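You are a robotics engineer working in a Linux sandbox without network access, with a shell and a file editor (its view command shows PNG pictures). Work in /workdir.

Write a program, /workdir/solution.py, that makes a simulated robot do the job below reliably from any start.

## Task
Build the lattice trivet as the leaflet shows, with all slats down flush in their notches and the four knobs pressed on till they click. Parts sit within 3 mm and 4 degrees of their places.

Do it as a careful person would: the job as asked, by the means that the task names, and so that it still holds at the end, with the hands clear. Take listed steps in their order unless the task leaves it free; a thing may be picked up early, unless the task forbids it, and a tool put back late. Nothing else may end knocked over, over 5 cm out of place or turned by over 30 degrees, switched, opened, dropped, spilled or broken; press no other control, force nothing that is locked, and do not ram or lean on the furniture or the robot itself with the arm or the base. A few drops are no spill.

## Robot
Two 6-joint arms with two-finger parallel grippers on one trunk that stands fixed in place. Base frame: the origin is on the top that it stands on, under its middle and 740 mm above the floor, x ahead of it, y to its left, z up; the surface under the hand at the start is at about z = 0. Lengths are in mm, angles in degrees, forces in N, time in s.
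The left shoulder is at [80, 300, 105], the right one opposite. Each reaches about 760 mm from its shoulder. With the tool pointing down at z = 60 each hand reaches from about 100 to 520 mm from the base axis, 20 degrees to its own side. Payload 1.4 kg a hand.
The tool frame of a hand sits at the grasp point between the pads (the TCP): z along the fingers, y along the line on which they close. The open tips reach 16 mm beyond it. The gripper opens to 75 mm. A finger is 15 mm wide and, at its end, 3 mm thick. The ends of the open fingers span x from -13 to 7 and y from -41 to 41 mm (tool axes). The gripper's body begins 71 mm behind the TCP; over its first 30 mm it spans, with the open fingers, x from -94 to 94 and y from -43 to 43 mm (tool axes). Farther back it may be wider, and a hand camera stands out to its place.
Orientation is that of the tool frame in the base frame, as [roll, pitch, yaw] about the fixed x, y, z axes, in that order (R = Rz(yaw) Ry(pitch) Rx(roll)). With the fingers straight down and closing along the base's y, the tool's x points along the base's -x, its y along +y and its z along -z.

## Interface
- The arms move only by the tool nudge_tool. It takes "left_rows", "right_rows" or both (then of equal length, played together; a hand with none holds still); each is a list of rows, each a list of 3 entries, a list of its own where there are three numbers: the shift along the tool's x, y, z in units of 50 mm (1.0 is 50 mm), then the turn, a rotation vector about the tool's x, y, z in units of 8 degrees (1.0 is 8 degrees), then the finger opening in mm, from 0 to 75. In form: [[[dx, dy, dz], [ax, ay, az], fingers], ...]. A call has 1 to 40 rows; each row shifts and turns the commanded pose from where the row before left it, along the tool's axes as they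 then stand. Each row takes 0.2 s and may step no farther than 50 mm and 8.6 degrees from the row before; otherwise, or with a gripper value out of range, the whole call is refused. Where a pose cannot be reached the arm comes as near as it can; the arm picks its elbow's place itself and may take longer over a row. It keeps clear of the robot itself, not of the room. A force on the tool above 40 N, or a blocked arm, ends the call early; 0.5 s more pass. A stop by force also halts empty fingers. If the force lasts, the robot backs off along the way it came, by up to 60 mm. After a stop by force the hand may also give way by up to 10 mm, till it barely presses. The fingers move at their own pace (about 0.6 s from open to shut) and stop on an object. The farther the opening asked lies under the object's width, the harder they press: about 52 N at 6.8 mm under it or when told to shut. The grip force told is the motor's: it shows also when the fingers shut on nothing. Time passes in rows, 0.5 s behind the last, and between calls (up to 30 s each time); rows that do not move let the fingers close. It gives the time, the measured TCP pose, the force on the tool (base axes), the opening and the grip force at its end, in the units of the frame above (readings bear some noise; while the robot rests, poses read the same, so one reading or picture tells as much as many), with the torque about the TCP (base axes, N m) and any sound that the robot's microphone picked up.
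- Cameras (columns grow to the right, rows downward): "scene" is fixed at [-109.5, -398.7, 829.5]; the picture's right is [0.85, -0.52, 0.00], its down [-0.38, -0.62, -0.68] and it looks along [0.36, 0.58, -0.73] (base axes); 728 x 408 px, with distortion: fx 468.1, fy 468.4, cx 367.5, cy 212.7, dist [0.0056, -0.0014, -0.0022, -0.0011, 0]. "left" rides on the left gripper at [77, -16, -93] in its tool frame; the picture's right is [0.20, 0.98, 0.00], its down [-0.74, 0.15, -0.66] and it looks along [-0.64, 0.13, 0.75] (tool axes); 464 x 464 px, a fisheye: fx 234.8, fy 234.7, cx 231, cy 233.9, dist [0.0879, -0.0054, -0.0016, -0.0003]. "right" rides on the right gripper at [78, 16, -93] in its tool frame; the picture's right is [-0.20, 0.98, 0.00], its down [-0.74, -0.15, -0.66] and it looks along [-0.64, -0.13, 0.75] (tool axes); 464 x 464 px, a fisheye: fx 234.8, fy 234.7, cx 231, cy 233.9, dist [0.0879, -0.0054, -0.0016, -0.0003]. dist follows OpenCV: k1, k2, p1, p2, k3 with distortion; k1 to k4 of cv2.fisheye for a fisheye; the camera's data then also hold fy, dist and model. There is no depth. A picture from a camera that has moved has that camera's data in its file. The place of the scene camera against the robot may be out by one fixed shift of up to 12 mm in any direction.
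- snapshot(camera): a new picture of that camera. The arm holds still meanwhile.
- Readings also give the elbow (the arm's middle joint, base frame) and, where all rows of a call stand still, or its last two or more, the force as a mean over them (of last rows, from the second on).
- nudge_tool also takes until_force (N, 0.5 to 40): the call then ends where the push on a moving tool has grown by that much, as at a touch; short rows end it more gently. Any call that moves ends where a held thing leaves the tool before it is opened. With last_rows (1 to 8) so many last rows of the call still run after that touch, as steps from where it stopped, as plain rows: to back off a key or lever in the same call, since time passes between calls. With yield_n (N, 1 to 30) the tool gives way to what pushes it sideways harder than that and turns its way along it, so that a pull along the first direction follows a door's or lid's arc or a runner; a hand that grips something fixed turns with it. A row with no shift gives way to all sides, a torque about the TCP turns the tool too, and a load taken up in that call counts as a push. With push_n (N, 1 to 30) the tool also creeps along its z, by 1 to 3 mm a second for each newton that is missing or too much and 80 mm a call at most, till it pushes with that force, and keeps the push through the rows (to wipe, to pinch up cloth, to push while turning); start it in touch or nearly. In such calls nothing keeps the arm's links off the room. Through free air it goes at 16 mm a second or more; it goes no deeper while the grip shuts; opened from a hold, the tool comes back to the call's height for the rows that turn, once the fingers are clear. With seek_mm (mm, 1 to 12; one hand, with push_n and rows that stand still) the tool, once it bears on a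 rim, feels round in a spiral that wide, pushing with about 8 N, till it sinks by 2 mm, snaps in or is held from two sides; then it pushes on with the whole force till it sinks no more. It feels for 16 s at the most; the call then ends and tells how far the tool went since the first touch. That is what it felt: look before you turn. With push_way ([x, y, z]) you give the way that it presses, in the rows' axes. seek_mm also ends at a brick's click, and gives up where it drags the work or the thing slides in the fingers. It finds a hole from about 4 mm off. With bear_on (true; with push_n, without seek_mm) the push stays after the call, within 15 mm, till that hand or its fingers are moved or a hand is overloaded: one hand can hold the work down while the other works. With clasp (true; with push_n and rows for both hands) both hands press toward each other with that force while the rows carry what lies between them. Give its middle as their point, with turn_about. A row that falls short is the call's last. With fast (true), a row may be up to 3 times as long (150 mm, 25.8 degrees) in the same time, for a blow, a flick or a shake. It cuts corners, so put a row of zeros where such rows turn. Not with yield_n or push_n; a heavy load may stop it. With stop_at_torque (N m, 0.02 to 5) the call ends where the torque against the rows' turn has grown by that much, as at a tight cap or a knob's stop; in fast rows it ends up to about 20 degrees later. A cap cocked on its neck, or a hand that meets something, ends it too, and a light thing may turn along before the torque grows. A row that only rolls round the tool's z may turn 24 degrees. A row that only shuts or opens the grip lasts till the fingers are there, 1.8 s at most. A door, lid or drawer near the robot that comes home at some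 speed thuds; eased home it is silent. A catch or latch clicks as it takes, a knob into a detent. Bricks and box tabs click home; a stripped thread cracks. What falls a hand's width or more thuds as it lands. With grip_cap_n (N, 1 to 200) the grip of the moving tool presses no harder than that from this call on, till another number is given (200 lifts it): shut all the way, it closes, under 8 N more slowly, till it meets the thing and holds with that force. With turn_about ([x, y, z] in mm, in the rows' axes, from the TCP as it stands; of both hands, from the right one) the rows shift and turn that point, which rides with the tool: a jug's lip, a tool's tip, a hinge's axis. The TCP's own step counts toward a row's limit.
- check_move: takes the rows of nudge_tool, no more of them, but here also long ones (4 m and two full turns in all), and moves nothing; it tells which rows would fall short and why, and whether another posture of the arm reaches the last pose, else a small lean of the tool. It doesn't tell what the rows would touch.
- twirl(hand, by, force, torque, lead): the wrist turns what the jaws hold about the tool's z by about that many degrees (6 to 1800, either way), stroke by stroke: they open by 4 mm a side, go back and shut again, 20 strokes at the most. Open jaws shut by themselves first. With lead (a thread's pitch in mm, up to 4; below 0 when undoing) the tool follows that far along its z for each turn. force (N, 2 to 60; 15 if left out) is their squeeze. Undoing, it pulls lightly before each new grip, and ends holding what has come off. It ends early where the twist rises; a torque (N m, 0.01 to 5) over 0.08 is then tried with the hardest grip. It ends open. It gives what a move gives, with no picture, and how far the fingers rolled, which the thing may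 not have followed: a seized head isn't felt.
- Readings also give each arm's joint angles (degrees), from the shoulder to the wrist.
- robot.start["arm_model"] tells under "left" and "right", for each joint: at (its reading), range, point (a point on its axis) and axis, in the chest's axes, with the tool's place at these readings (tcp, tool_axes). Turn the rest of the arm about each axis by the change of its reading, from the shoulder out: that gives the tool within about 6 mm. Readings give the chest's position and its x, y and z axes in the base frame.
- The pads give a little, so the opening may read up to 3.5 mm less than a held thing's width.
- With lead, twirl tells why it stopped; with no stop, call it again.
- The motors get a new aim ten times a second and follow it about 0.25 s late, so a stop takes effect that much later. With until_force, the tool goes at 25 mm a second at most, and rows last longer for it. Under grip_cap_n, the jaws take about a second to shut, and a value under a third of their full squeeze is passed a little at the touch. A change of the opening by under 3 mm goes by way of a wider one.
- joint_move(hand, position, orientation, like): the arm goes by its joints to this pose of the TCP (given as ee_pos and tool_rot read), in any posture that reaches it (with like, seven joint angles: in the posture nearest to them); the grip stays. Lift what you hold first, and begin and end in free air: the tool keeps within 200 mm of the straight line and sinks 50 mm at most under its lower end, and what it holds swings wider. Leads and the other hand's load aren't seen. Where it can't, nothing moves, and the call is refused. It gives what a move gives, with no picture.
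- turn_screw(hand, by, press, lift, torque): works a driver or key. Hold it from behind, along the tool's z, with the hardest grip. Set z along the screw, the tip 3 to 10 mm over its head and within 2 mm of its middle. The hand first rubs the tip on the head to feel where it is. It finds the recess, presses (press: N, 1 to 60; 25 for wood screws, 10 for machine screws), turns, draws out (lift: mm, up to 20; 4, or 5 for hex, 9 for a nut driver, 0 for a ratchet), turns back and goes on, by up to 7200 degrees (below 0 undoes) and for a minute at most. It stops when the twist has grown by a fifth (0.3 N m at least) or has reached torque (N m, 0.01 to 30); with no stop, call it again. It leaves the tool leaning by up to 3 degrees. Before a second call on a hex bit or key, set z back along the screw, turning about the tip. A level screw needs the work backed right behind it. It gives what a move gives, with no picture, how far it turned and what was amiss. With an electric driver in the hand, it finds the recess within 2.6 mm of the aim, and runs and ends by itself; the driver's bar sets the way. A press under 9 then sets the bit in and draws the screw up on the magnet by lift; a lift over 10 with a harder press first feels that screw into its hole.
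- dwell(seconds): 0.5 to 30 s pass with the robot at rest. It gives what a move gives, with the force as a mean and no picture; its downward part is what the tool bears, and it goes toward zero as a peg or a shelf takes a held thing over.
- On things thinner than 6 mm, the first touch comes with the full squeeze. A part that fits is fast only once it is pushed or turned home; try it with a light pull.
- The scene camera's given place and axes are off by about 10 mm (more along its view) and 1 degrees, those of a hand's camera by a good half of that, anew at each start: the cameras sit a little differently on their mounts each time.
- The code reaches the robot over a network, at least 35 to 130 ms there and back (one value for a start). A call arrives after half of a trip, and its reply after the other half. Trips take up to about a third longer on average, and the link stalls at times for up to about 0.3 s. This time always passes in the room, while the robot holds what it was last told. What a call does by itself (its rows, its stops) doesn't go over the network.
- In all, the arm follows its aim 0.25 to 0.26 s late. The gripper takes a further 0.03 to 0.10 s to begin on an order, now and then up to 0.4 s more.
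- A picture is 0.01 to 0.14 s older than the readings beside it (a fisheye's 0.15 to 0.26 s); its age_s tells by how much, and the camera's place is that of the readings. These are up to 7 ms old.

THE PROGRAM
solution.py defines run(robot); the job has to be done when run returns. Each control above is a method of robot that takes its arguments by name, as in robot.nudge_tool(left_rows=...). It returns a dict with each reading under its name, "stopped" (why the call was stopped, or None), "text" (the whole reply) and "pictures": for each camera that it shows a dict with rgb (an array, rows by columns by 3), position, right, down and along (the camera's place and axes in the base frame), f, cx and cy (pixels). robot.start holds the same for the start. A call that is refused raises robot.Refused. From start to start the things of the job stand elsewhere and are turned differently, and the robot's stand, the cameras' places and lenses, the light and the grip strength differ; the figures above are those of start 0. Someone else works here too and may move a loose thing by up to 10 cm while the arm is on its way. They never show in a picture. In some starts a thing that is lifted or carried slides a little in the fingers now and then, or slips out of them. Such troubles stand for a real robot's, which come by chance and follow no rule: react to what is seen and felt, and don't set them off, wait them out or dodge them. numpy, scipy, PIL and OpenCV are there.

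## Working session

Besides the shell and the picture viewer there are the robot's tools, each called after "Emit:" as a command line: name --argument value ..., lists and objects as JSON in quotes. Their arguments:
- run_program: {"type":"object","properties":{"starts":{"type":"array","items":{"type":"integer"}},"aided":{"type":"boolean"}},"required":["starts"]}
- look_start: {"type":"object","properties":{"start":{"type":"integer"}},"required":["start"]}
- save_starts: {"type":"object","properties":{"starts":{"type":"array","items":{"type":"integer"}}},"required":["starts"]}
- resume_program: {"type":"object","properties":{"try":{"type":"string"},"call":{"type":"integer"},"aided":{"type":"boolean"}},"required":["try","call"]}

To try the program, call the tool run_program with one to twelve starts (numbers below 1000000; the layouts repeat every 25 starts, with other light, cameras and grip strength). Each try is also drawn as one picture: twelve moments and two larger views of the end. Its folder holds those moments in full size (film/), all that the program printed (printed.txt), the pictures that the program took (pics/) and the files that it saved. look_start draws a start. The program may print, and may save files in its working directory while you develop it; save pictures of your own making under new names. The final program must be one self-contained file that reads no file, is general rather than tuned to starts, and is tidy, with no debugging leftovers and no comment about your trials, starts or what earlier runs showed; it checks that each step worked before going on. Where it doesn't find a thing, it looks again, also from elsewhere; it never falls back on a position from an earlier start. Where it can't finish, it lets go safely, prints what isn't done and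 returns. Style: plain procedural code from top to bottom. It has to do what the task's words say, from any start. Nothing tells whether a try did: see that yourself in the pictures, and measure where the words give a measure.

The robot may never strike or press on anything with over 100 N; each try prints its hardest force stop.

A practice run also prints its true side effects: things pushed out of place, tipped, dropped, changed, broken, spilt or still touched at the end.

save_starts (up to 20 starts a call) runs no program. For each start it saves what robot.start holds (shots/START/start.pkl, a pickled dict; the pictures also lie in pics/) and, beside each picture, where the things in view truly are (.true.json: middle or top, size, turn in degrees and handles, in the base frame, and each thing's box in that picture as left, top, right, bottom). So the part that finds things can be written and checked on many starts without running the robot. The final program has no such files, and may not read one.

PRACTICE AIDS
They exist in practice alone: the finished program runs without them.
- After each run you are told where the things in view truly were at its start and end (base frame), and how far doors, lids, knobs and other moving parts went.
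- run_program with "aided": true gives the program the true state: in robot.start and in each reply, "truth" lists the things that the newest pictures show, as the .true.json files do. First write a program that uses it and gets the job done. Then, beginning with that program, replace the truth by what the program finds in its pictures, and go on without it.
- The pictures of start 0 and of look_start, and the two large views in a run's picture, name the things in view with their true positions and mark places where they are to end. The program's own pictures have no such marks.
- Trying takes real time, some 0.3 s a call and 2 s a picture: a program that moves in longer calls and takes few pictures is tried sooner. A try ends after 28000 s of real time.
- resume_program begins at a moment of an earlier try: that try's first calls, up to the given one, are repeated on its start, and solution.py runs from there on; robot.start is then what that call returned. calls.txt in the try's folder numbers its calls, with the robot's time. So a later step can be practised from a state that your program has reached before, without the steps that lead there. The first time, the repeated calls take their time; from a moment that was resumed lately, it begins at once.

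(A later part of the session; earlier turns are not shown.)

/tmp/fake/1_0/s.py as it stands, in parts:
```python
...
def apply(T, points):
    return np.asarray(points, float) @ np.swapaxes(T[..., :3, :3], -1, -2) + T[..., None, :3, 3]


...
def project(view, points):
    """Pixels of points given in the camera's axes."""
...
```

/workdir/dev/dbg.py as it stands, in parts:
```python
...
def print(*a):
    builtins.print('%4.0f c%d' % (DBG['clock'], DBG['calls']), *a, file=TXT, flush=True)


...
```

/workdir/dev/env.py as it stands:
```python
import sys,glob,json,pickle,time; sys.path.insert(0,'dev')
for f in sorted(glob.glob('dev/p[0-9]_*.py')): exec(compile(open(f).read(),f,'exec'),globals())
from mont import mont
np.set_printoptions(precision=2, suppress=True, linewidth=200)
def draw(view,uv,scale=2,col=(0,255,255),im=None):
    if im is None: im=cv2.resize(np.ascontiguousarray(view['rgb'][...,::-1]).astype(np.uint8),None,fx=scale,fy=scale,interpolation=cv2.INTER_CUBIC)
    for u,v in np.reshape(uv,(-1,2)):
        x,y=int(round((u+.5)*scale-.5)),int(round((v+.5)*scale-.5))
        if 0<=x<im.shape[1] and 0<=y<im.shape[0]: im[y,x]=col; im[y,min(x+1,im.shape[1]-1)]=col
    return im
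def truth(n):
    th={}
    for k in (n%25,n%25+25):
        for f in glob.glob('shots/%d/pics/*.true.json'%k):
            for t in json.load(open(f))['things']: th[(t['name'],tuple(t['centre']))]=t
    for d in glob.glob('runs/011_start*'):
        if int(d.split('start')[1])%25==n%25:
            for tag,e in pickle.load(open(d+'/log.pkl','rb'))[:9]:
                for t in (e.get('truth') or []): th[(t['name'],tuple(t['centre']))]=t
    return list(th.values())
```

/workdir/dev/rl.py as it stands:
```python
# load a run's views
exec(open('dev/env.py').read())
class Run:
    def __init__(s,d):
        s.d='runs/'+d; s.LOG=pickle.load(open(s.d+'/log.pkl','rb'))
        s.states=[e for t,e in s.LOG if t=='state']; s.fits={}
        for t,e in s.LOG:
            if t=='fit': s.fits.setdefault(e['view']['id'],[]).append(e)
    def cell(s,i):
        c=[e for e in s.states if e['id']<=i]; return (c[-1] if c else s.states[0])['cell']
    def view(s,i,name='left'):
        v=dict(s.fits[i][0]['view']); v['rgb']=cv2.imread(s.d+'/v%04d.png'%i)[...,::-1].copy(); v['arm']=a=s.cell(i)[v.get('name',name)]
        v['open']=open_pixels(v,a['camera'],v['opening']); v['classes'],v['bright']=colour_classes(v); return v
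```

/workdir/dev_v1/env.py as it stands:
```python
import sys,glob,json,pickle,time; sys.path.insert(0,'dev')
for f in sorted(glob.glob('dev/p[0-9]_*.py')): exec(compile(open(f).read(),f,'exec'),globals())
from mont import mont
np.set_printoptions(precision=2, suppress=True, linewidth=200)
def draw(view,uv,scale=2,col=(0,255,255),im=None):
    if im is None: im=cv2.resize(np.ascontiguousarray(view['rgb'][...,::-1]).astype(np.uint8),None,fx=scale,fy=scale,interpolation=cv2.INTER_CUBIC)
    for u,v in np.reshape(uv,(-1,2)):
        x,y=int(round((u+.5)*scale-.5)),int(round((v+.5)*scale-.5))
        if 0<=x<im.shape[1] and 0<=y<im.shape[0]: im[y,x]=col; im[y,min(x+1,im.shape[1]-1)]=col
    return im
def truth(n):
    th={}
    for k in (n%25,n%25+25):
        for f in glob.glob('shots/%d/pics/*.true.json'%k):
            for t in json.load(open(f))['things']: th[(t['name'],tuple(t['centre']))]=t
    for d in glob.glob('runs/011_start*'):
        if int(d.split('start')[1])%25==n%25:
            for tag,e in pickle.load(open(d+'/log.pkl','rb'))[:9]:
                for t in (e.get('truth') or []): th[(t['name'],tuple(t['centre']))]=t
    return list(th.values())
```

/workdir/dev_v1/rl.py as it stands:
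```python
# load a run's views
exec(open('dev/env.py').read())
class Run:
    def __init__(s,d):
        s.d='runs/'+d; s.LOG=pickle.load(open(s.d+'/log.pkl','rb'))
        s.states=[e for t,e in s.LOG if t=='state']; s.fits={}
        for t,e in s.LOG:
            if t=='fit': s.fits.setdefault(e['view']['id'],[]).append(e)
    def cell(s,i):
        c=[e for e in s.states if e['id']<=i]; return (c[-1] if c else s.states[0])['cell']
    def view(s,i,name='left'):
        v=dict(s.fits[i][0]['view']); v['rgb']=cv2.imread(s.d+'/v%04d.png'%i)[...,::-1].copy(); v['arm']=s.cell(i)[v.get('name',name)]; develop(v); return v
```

View /workdir/dev/a.png

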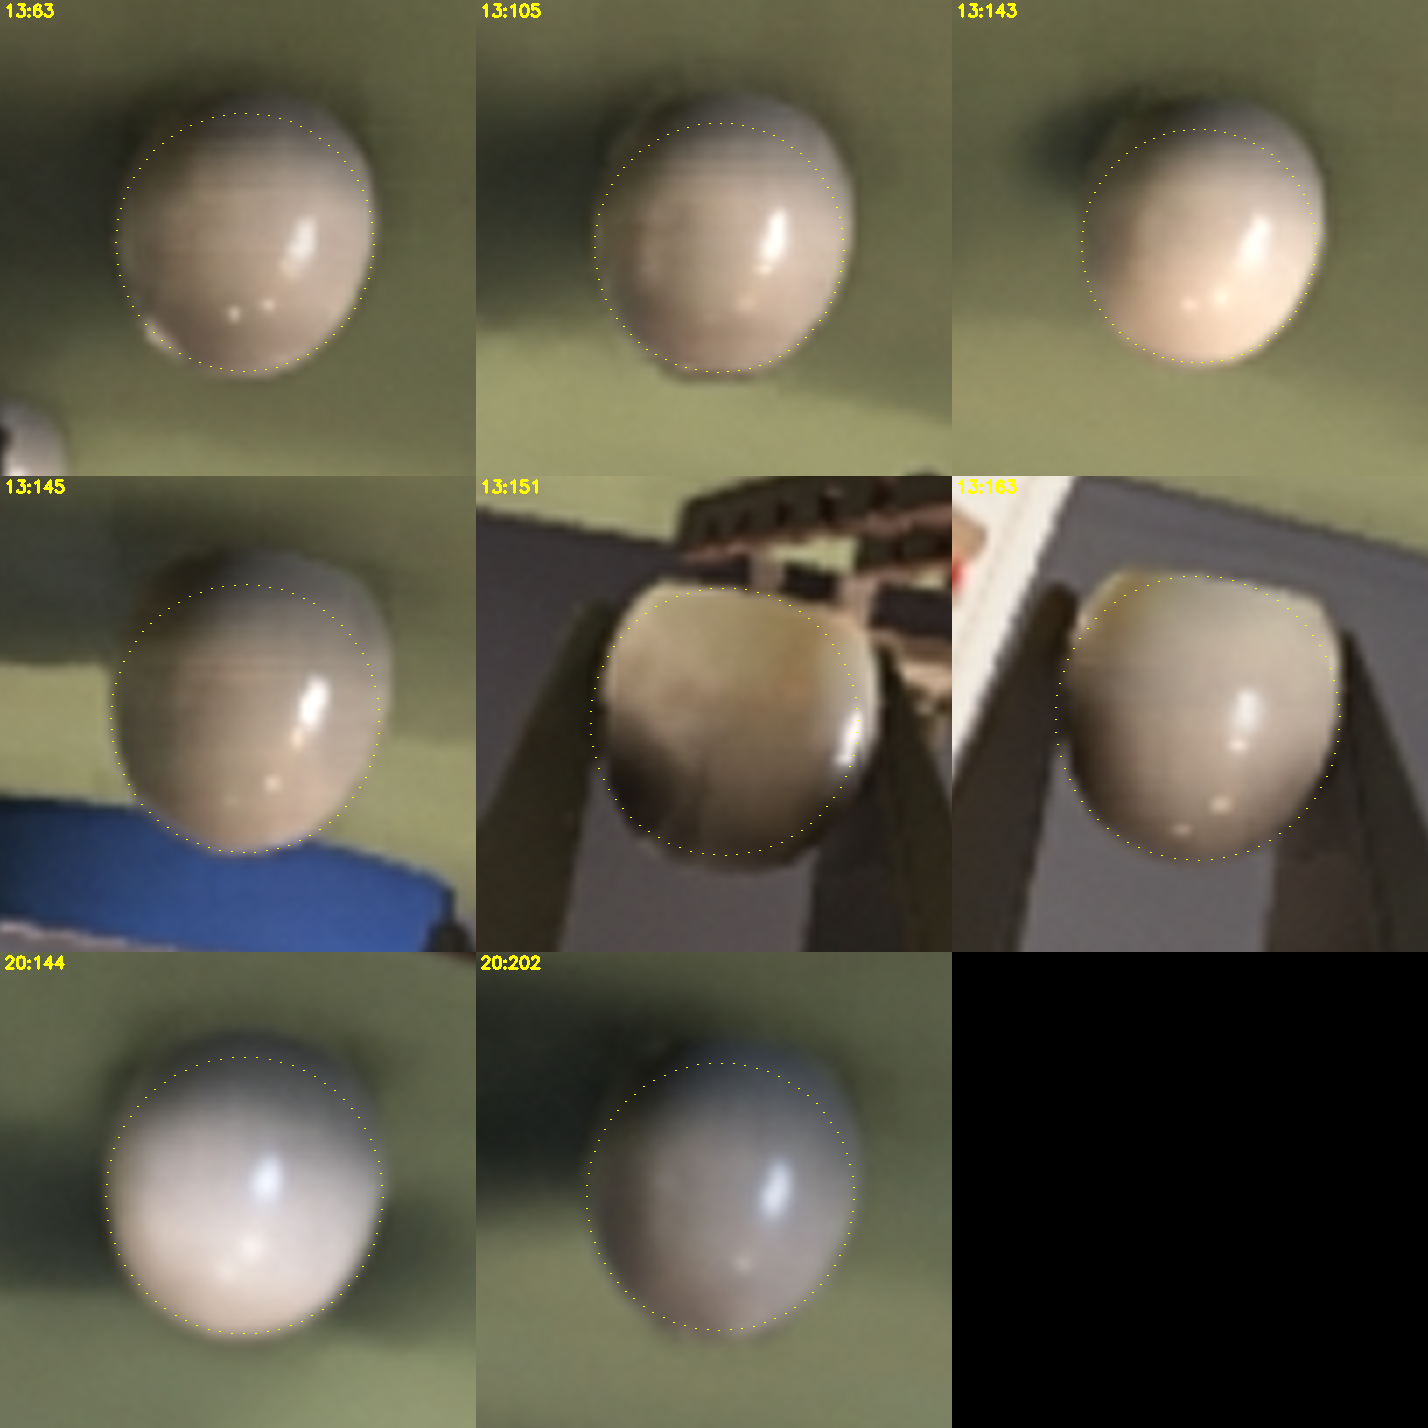

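```bash
cd /workdir; f(){ echo == $1; awk -v a=$2 -v b=$3 '$1>=a && $1<=b' runs/015_start$1/log.txt | grep -v ' fit \|parts \|colour' | cut -c1-${4:-135}; }; f 13 92 119 ; f 20 92 118; f 3 90 116; f 13 262 280 600; f 2 778 792 600; f 1 670 694
```

```text
== 13
  92 c41    move 18 z86 miss [-0.77  1.2  -2.89  0.01  0.24 -0.09] F [0.1, 0.3, -0.7] w 19.7
  93 c43   MISS [-7.8  -0.63 27.33 -0.63  0.09 -0.18] frame (336,199,53) load [ 8.12 -0.47 27.47  0.01 10.99  0.1 ]
  97 c44    move 7 z69 miss [ 0.52  0.6  -2.68  0.23  0.05  0.05] F [1.3, 0.2, -0.4] w 19.7
  97 c45   MISS [ 0.96  0.05 10.08  0.11 -0.18  0.06] frame (336,199,53) load [ 8.06 -0.44 27.48  0.01 10.99  0.1 ]
 100 c46    move 7 z69 miss [ 0.37  0.22 -2.09  0.15  0.25  0.02] F [0.0, 0.7, -0.3] w 19.7
 100 c47   MISS [ 0.52  0.06 11.07  0.31 -0.08  0.11] frame (336,199,53) load [ 8.04 -0.47 27.51  0.01 10.99  0.1 ]
 104 c48    move 7 z56 miss [ 0.06  0.39 -1.69  0.13  0.39  0.19] F [0.7, 0.3, 0.0] w 19.7
 104 c48   HEIGHT -1.7
 104 c49   MISS [ 0.08  0.26 -1.49  0.51  0.2   0.08] frame (336,199,53) load [ 8.   -0.43 27.42  0.01 10.99  0.1 ]
 107 c50    move 3 z48 miss [ 1.25  0.81  4.83 -0.04  0.06  0.39] F [2.8, 2.4, 4.8] w 19.7
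 107 c50   HEIGHT -3.2
 108 c51    KEYS {'heard': 'snap'}
 108 c51    TEXT ['heard: snap']
 108 c51    move 3 z40 miss [ 0.9   1.58  6.7   0.08 -0.48  0.47] F [0.8, 2.2, 3.1] w 19.7
 108 c51   HEIGHT -9.3
 110 c52    move 3 z32 miss [ 1.6   1.94 13.99  0.06 -0.7   0.41] F [2.9, 4.2, 11.3] w 19.7
 110 c52   HEIGHT -10.1
 112 c53    move 3 z24 miss [ 1.48  2.18 21.63 -0.35 -1.12  0.54] F [4.4, 3.4, 14.1] w 19.7
 112 c53   HEIGHT -10.4
 115 c54    move 7 z44 miss [ 1.96  1.42  3.59 -0.16 -1.02  0.2 ] F [-2.9, 0.2, 0.2] w 19.7
 115 c55   MISS [ 0.62 -0.09 -2.38 -1.07 -0.24  0.48] frame (337,199,53) load [ 9.63  0.13 20.74  0.01 10.99  0.1 ]
 119 c57    move 3 z70 miss [ 1.05  1.15 -0.32 -0.49  0.14  0.13] F [2.1, 1.1, 1.5] w 37.5
 119 c58 PLACED knob [ 0.14 -0.04 -1.81  0.    0.   -0.  ]
 119 c58 BUILT knob
 119 c58 PLAN knob left (642,308,0) x1/l-37 cost 44 False cpu 0.7
== 20
  93 c41    move 9 z82 miss [-1.82 -0.54 -5.01 -0.19  1.06 -0.01] F [1.2, 0.5, -1.5] w 20.7
  94 c43   MISS [-6.23  1.43 25.12  0.48  0.13  0.03] frame (387,163,45) load [ 7.53  0.13 24.99  0.64 15.61  0.41]
  98 c44    move 7 z65 miss [-0.85  0.42 -0.64 -0.13 -0.06  0.09] F [-2.0, -0.9, -0.4] w 20.7
  98 c45   MISS [-0.27  0.59 12.82 -0.12  0.06  0.13] frame (387,163,45) load [ 7.79  0.16 24.6   0.64 15.61  0.41]
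 102 c46    move 7 z51 miss [-0.03  0.21  0.26 -0.09 -0.2   0.16] F [-0.7, 0.2, -0.6] w 20.7
 102 c46   HEIGHT 0.3
 102 c47   MISS [-0.05  0.22  1.22 -0.23  0.    0.11] frame (387,163,45) load [ 7.93 -0.1  24.18  0.64 15.61  0.41]
 105 c48    move 3 z42 miss [ 0.67  0.82  5.97 -0.58 -0.65  0.66] F [0.2, 0.1, 2.1] w 20.7
 105 c48   HEIGHT -2.0
 107 c49    KEYS {'heard': 'snap'}
 107 c49    TEXT ['heard: snap']
 107 c49    move 3 z34 miss [ 1.16  1.25 10.25 -0.57 -0.56  0.63] F [0.7, 1.4, 4.8] w 20.7
 107 c49   HEIGHT -5.7
 109 c50    move 3 z26 miss [ 1.34  1.37 17.72 -0.99 -0.7   0.79] F [1.6, 2.9, 9.9] w 20.7
 109 c50   HEIGHT -6.1
 111 c51    move 3 z18 miss [ 1.14  1.38 24.88 -1.61 -0.93  1.29] F [1.3, 5.5, 11.1] w 20.7
 111 c51   HEIGHT -6.9
 114 c52    move 9 z42 miss [-0.43  0.71  2.95 -0.76 -0.44  0.8 ] F [-1.9, 0.4, -1.1] w 20.7
 114 c53   MISS [ 1.98  0.06 -7.88 -0.72  0.82  0.92] frame (386,163,45) load [ 6.6  -0.34 27.12  0.64 15.61  0.41]
 118 c55    move 3 z69 miss [-0.32  0.39 -1.52 -0.86  0.52  0.71] F [0.6, 1.5, -1.0] w 38.5
 118 c56 PLACED knob [ 0.06 -0.07 -2.47  0.    0.   -0.  ]
 118 c56 BUILT knob
 118 c56 PLAN knob left (600,150,-54) x1/l-40 cost 48 False cpu 0.8
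== 3
  92 c44    move 7 z60 miss [-0.95 -0.47 -1.12 -0.29 -0.01 -0.  ] F [-1.2, 2.8, -0.4] w 20.5
  92 c45   MISS [ 0.16 -0.9  12.49 -0.11 -0.55  0.13] frame (237,219,-89) load [-2.15 -0.03 19.99  0.45  0.49 -0.16]
  96 c46    move 7 z59 miss [ 0.71 -0.68 -1.33  0.13 -0.14 -0.08] F [-0.8, 0.5, -0.5] w 20.5
  96 c47   MISS [-0.05 -0.79 12.54  0.25 -0.03 -0.25] frame (238,219,-89) load [-1.82  0.05 19.36  0.45  0.49 -0.16]
  99 c48    move 7 z45 miss [ 0.2  -0.11  3.08 -0.01 -0.28 -0.05] F [1.3, -0.1, 1.5] w 20.5
  99 c48   HEIGHT 3.1
  99 c49   MISS [-0.61 -0.63  3.85  0.23 -0.2  -0.25] frame (239,218,-89) load [-1.63  0.07 19.02  0.45  0.49 -0.16]
 102 c50    KEYS {'heard': 'snap'}
 102 c50    TEXT ['heard: snap']
 102 c50    move 3 z36 miss [-0.82 -0.59  6.01 -0.59 -0.21  0.06] F [0.3, 0.4, 4.4] w 20.4
 102 c50   HEIGHT -2.0
 104 c51    move 3 z28 miss [-0.96 -1.   13.7  -0.51 -0.26 -0.05] F [2.4, -1.0, 8.4] w 20.4
 104 c51   HEIGHT -2.3
 106 c52    move 3 z20 miss [-0.76 -0.71 21.32 -0.62 -0.43 -0.05] F [4.3, -1.0, 13.7] w 20.4
 106 c52   HEIGHT -2.7
 108 c53    move 3 z12 miss [-0.33 -0.23 28.86 -1.07 -0.73 -0.05] F [0.3, 0.2, 16.5] w 20.4
 108 c53   HEIGHT -3.1
 111 c54    move 10 z40 miss [ 0.95 -1.84  4.49 -1.12 -0.81 -0.15] F [-0.5, 0.9, -0.6] w 20.4
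 111 c55   MISS [-0.5  -0.41 -1.69 -0.52 -0.87  0.09] frame (241,217,-89) load [-1.53  0.16 18.76  0.45  0.49 -0.16]
 116 c57    move 3 z70 miss [-1.03 -0.54 -0.76 -0.13  0.46 -0.24] F [1.5, 0.4, 0.4] w 38.6
 116 c58 PLACED knob [-0.09 -0.03 -0.48  0.   -0.    0.  ]
 116 c58 BUILT knob
 116 c58 PLAN knob left (338,518,36) x0/l0 cost 1 True cpu 0.2
== 13
 263 c128    move 7 z65 miss [ 2.03 -0.01 -3.24 -0.15 -0.07  0.13] F [2.4, -1.0, -0.1] w 18.1
 263 c129   MISS [ 1.9   0.78 10.04 -0.36 -0.05  0.17] frame (340,199,53) load [ 6.33 -0.22 24.7  -0.19 -9.97 -0.09]
 266 c130    move 7 z64 miss [ 0.9  -0.07 -1.7  -0.07 -0.03  0.02] F [0.2, 0.8, 0.1] w 18.1
 266 c131   MISS [ 0.7   0.13 11.28 -0.07  0.    0.05] frame (340,199,53) load [ 6.51 -0.18 24.49 -0.19 -9.97 -0.09]
 270 c132    move 7 z51 miss [ 2.23  0.07 -1.92 -0.2  -0.48  0.03] F [-2.1, 0.7, -0.2] w 18.1
 270 c132   HEIGHT -2.0
 270 c133   MISS [ 2.    0.01 -1.07 -0.12 -0.47  0.05] frame (340,199,53) load [ 6.86 -0.13 23.97 -0.19 -9.97 -0.09]
 274 c134    KEYS {'stopped in row 3 (left hand)': 'it sank and bears again, or is held from two sides; the commanded pose is now th', 'the left tool went since the first touch': '[0.2, 0.0, -0.7]'}
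 274 c134    STOP stopped in row 3 (left hand): it sank and bears again, or is held from two sides; the commanded pose is now the measured one
 274 c134    TEXT ['heard: snap', 'stopped in row 3 (left hand): it sank and bears again, or is held from two sides; the commanded pose is now the measured one']
 274 c134    RAW {'push_n': 25, 'seek_mm': 3, 'push_way': [np.float64(0.18066207150958477), np.float64(-0.0017849707978787955), np.float64(0.9835436084877562)]} clock: 274.2 | left_ee_pos: [486.2, 226.7, 44.2] | left_tool_rot: [-177.3, 10.6, 176.1] | left_contact_force: [0.6, 1.1, 3.7] | left_mean force: [2.5, 0.03, 8.05] | left_ft_torque: [-0.05, 0.04, 0.01] | left_grip_width: 18.1 | left_finger_force: 55.9 | left_joint angles: [8.6, 37.2, 0.0, 72.7, 59.3, 88.2, 4.6] | left_elbow: [238.2, 272.0, 314.9] | right_ee_pos: [246.8, -299.3, 373.3] | right_tool_rot: [-179.8, 55.8, -179.9] | right_con
 274 c135   MISS [ 2.46  0.17 -5.52 -0.19 -1.21  0.12] frame (340,198,53) load [ 6.97 -0.15 23.79 -0.19 -9.97 -0.09]
 276 c136    RAW {} clock: 276.3 | left_ee_pos: [486.3, 227.1, 44.9] | left_tool_rot: [-177.3, 10.7, 176.2] | left_contact_force: [1.8, -0.1, 0.3] | left_mean force: [1.02, -0.03, 0.84] | left_ft_torque: [0.02, 0.01, 0.01] | left_grip_width: 38.4 | left_finger_force: 0.1 | left_joint angles: [8.5, 37.1, 0.0, 72.7, 59.3, 88.2, 4.6] | left_elbow: [238.5, 271.9, 312.4] | right_ee_pos: [246.7, -299.3, 373.3] | right_tool_rot: [-179.8, 55.8, -179.9] | right_contact_force: [-0.9, -0.3, 0.2] | right_mean force: [0.03, -0.46, 0.28] | right_ft_torque: [-0.02, -0.03, -0.01] | right_grip_width: 74.8 | ri
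 278 c137    RAW {} clock: 277.9 | left_ee_pos: [487.7, 227.9, 85.0] | left_tool_rot: [-177.3, 10.7, 176.3] | left_contact_force: [-3.1, 1.4, -2.0] | left_ft_torque: [0.01, -0.08, 0.02] | left_grip_width: 38.4 | left_finger_force: 0.1 | left_joint angles: [8.4, 37.2, 0.0, 63.4, 68.5, 88.2, 4.6] | left_elbow: [238.5, 274.7, 317.2] | right_ee_pos: [246.7, -299.3, 373.3] | right_tool_rot: [-179.8, 55.8, -179.9] | right_contact_force: [-0.2, -0.2, 0.2] | right_ft_torque: [0.0, 0.03, 0.02] | right_grip_width: 74.8 | right_finger_force: 0.1 | right_joint angles: [0.9, -31.8, 0.0, 77.0, 79.0, 90.9, 0
 280 c140 PLACED knob [-0.14  0.01 -1.48 -0.   -0.    0.  ]
 280 c140 BUILT knob
 280 c140 PLAN knob left (730,285,0) x0/l-52 cost 65 False cpu 1.6
== 2
 786 c430    KEYS {'stopped in row 3 (left hand)': 'it sank and bears again, or is held from two sides; the commanded pose is now th', 'the left tool went since the first touch': '[0.0, -0.3, -0.6]'}
 786 c430    STOP stopped in row 3 (left hand): it sank and bears again, or is held from two sides; the commanded pose is now the measured one
 786 c430    TEXT ['stopped in row 3 (left hand): it sank and bears again, or is held from two sides; the commanded pose is now the measured one']
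 786 c430    RAW {'push_n': 25, 'seek_mm': 3, 'push_way': [np.float64(-0.26172517254298605), np.float64(0.0008530763573710761), np.float64(0.9651420653551853)]} clock: 785.6 | left_ee_pos: [488.8, 206.3, 44.2] | left_tool_rot: [-177.6, -18.8, 65.1] | left_contact_force: [-0.8, -0.6, 2.8] | left_mean force: [-0.93, -2.62, 9.87] | left_ft_torque: [-0.04, 0.04, 0.01] | left_grip_width: 19.8 | left_finger_force: 52.2 | left_joint angles: [24.8, 40.2, 0.0, 73.9, 68.4, 108.8, -89.3] | left_elbow: [232.8, 219.7, 309.0] | right_ee_pos: [250.9, -300.0, 374.7] | right_tool_rot: [179.9, 55.1, 179.9] | ri
 786 c431   MISS [-0.97  0.52 -0.43  0.38  3.15 -1.04] frame (360,181,48) load [ 6.18  0.09 18.49 -0.18 15.21 -0.22]
 788 c432    KEYS {'heard': 'snap'}
 788 c432    TEXT ['heard: snap']
 788 c432    RAW {} clock: 788.1 | left_ee_pos: [489.1, 205.9, 44.6] | left_tool_rot: [-177.7, -18.8, 65.0] | left_contact_force: [1.6, -1.0, 0.5] | left_mean force: [1.47, -0.98, 0.83] | left_ft_torque: [0.07, 0.03, 0.02] | left_grip_width: 37.7 | left_finger_force: 0.1 | left_joint angles: [24.9, 40.1, 0.0, 73.9, 68.3, 108.8, -89.3] | left_elbow: [232.8, 219.7, 309.0] | right_ee_pos: [250.9, -300.0, 374.7] | right_tool_rot: [179.9, 55.1, 179.9] | right_contact_force: [0.4, 0.5, -0.6] | right_mean force: [0.13, 0.12, -0.05] | right_ft_torque: [0.02, -0.04, 0.02] | right_grip_width: 74.7 | rig
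 790 c433    RAW {} clock: 789.6 | left_ee_pos: [490.1, 203.9, 85.0] | left_tool_rot: [-176.8, -18.9, 64.7] | left_contact_force: [-2.8, 1.5, -2.5] | left_ft_torque: [0.03, -0.06, -0.05] | left_grip_width: 37.7 | left_finger_force: 0.1 | left_joint angles: [25.1, 40.5, 0.0, 64.2, 78.6, 108.8, -89.1] | left_elbow: [232.0, 220.2, 308.8] | right_ee_pos: [250.9, -300.0, 374.7] | right_tool_rot: [179.9, 55.1, 179.9] | right_contact_force: [0.3, -0.5, 0.6] | right_ft_torque: [-0.03, -0.02, -0.02] | right_grip_width: 74.7 | right_finger_force: 0.0 | right_joint angles: [-0.1, -30.2, 0.0, 75.4, 79.7, 
 792 c436 PLACED knob [ 0.01 -0.34 -1.54  0.    0.   -0.  ]
 792 c436 BUILT knob
 792 c436 PLAN knob left (625,302,0) x1/l-34 cost 43 False cpu 0.7
== 1
 686 c360    KEYS {'the left tool went since the first touch': '[0.3, -0.1, -0.8]'}
 686 c360    RAW {'push_n': 25, 'seek_mm': 3, 'push_way': [np.float64(-0.27653631784920274), np.float64(0.014839308868292012), np.float
 686 c361   MISS [-1.13  0.87  0.67  0.03  2.66 -0.99] frame (328,194,43) load [ 7.59  0.15 18.67 -0.61 16.17  0.03]
 688 c362    RAW {} clock: 688.0 | left_ee_pos: [472.6, 198.1, 43.9] | left_tool_rot: [-179.3, -18.7, 65.1] | left_contact_force: [-3.1
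 690 c363    RAW {} clock: 689.6 | left_ee_pos: [466.4, 198.8, 64.0] | left_tool_rot: [-176.4, -16.1, 64.9] | left_contact_force: [-4.4
 694 c366    move 3 z69 miss [ 1.77 -1.39  1.39 -0.2  -0.43 -0.14] F [3.7, -3.2, 1.6] w 37.8
 694 c367 PLACED knob [ 0.2  -0.43 -1.53  0.    0.   -0.  ]
 694 c367 BUILT knob
 694 c367 PLAN knob right (438,-290,0) x0/l-1 cost 35 False cpu 0.9
```

```bash
cd /workdir; cat > /tmp/t.py <<'EOF'
exec(open('dev/rl.py').read())
R=Run('015_start13'); ims=[]
for i in (163,167,169):
    e=[e for e in R.fits[i] if len(e['pts'])==72][0]; v=R.view(i); T=e['T']
    # rectified side view in the plane through the axis, facing the eye
    eye=inv(T)[:3,3]; a=np.cross([0,0,1],eye); a/=norm(a)
    s=np.arange(-16,16,.05); z=np.arange(27,-5,-.05)
    P=s[None,:,None]*a+z[:,None,None]*np.array([0,0,1.])
    uv=project(v,apply(T,P.reshape(-1,3))).reshape(len(z),len(s),2).astype(np.float32)
    im=cv2.remap(np.ascontiguousarray(v['rgb'][...,::-1]),uv,None,cv2.INTER_CUBIC); im=(255*(im/255.)**.6).astype(np.uint8)
    for k in range(0,640,40): im[k+20,::4]=(0,255,255); im[::4,k]=(0,255,255)
    ims.append(im); print(eye)
cv2.imwrite('dev/a.png',np.hstack(ims))
EOF
python3 /tmp/t.py
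```

```text
[-126.41  -16.69   10.13]
[-122.91  -17.18    9.93]
[-123.66  -16.83   10.16]
```

View /workdir/dev/a.png

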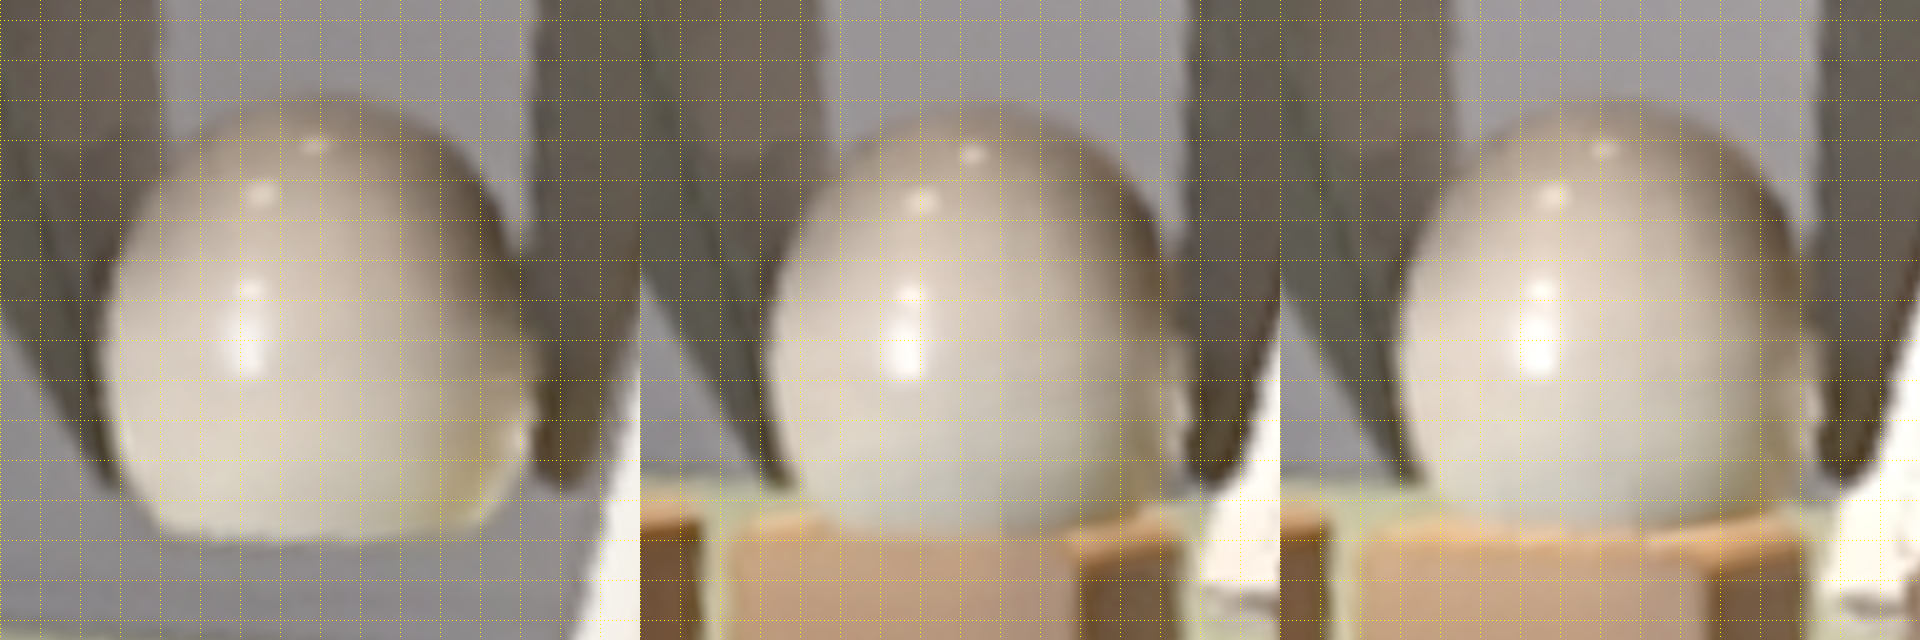

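```bash
cd /workdir; ls; ls dev; wc -l dev/p*.py; cat dev/p1_geom.py
```

```text
dev
dev_v1
pics
runs
shots
solution.py
start0
X0.pkl
a.png
a0.png
a22.png
a5.png
b.png
base0.py
base1.py
build.py
cal.pkl
cal2.pkl
dbg.py
ed.py
env.py
fake.py
fit0.pkl
lay.pkl
lay.py
mont.py
o1.txt
o2.txt
p1_geom.py
p2_arm.py
p3_see.py
p4_move.py
p5_find.py
p6_plan.py
p7_steps.py
p8_run.py
plot.py
rl.py
show.py
t1.py
t10.py
t11.py
t12.py
t13.py
t14.py
t15.py
t16.py
t17.py
t18.py
t19.py
t2.py
t20.py
t21.py
t22.py
t23.py
t24.py
t25.py
t26.py
t27.py
t3.py
t4.py
t5.py
t6.py
t7.py
t8.py
t9.py
tour0.pkl
tour22.pkl
tour5.pkl
v0.py
x_all.py
x_none.py
x_one.py
x_scan.py
x_survey.py
zoom.py
   84 dev/p1_geom.py
  121 dev/p2_arm.py
  259 dev/p3_see.py
   96 dev/p4_move.py
  284 dev/p5_find.py
  231 dev/p6_plan.py
  336 dev/p7_steps.py
   75 dev/p8_run.py
   17 dev/plot.py
 1503 total
"""Builds the lattice trivet: four long slats, three pale and two red short slats, four corner knobs.

Lengths are in mm and angles in degrees. A pose is a 4 x 4 matrix; most helpers also take stacks of them.
A slat's own x runs along it, and the origin of every part lies under its middle.
"""
from contextlib import suppress
from functools import cache
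from itertools import islice, pairwise, permutations

import cv2
import numpy as np
from numpy.linalg import inv, norm
from scipy.optimize import least_squares
from scipy.spatial import KDTree
from scipy.spatial.transform import Rotation

FRAME_LENGTH, FRAME_WIDTH, RAIL_WIDTH, RAIL_HEIGHT = 250, 200, 18, 28
SLAT_WIDTH, SLAT_HEIGHT, NOTCH_WIDTH, CHAMFER = 12, 20, 12.8, 1.2
SEAT_HEIGHT, PIN_HEIGHT, KNOB_RADIUS = 8, 8, 11
LONG_SLOTS = np.array([-54., -18, 18, 54])
SHORT_SLOTS = np.array([-76., -38, 0, 38, 76])
PINS = np.array([[114., 91], [114, -91], [-114, -91], [-114, 91]])
END_RAIL, SIDE_RAIL = (FRAME_LENGTH - RAIL_WIDTH) / 2, (FRAME_WIDTH - RAIL_WIDTH) / 2
LENGTH = {'long': 250, 'pale': 200, 'red': 200, 'knob': 22}
COUNT = {'long': 4, 'pale': 3, 'red': 2, 'knob': 4}
LEAFLET_WIDTH, LEAFLET_HEIGHT, LEAFLET_LEAN = 420, 297, 27


class Trouble(Exception):
    """A step did not work out."""


class Lost(Trouble):
    """A thing is not where it was seen last."""


# ---------------------------------------------------------------- poses

def pose(shift=(0, 0, 0), turn=(0, 0, 0)):
    """The pose with this place and this rotation vector."""
    shift, turn = np.asarray(shift, float), np.asarray(turn, float)
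    T = np.zeros(np.broadcast_shapes(shift.shape, turn.shape)[:-1] + (4, 4))
    matrices = Rotation.from_rotvec(np.radians(turn.reshape(-1, 3))).as_matrix()
    T[..., :3, :3] = matrices.reshape(turn.shape[:-1] + (3, 3))
    T[..., :3, 3] = shift
    T[..., 3, 3] = 1
    return T


def pose_of_axes(position, axes):
    return pose(position, np.degrees(Rotation.from_matrix(np.transpose(axes)).as_rotvec()))


def level(x, y, yaw, z=0):
    return pose([x, y, z], [0, 0, yaw])


def yaw_of(T):
    return np.degrees(np.arctan2(T[..., 1, 0], T[..., 0, 0]))


def wrap(angle, period=360):
    return (angle + period / 2) % period - period / 2


def apply(T, points):
    return np.asarray(points, float) @ np.swapaxes(T[..., :3, :3], -1, -2) + T[..., None, :3, 3]


def gap(A, B=np.eye(4)):
    """The shift and the rotation vector that lead from pose B to pose A."""
    turn = A[..., :3, :3] @ np.swapaxes(B[..., :3, :3], -1, -2)
    vector = Rotation.from_matrix(turn.reshape(-1, 3, 3)).as_rotvec().reshape(turn.shape[:-1])
    return np.concatenate([A[..., :3, 3] - B[..., :3, 3], np.degrees(vector)], -1)


def grid(*axes):
    return np.stack(np.meshgrid(*axes, indexing='ij'), -1).reshape(-1, len(axes)).astype(float)


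DOWN = pose(turn=[0, 180, 0])
HALF_TURN = pose(turn=[0, 0, 180])
```

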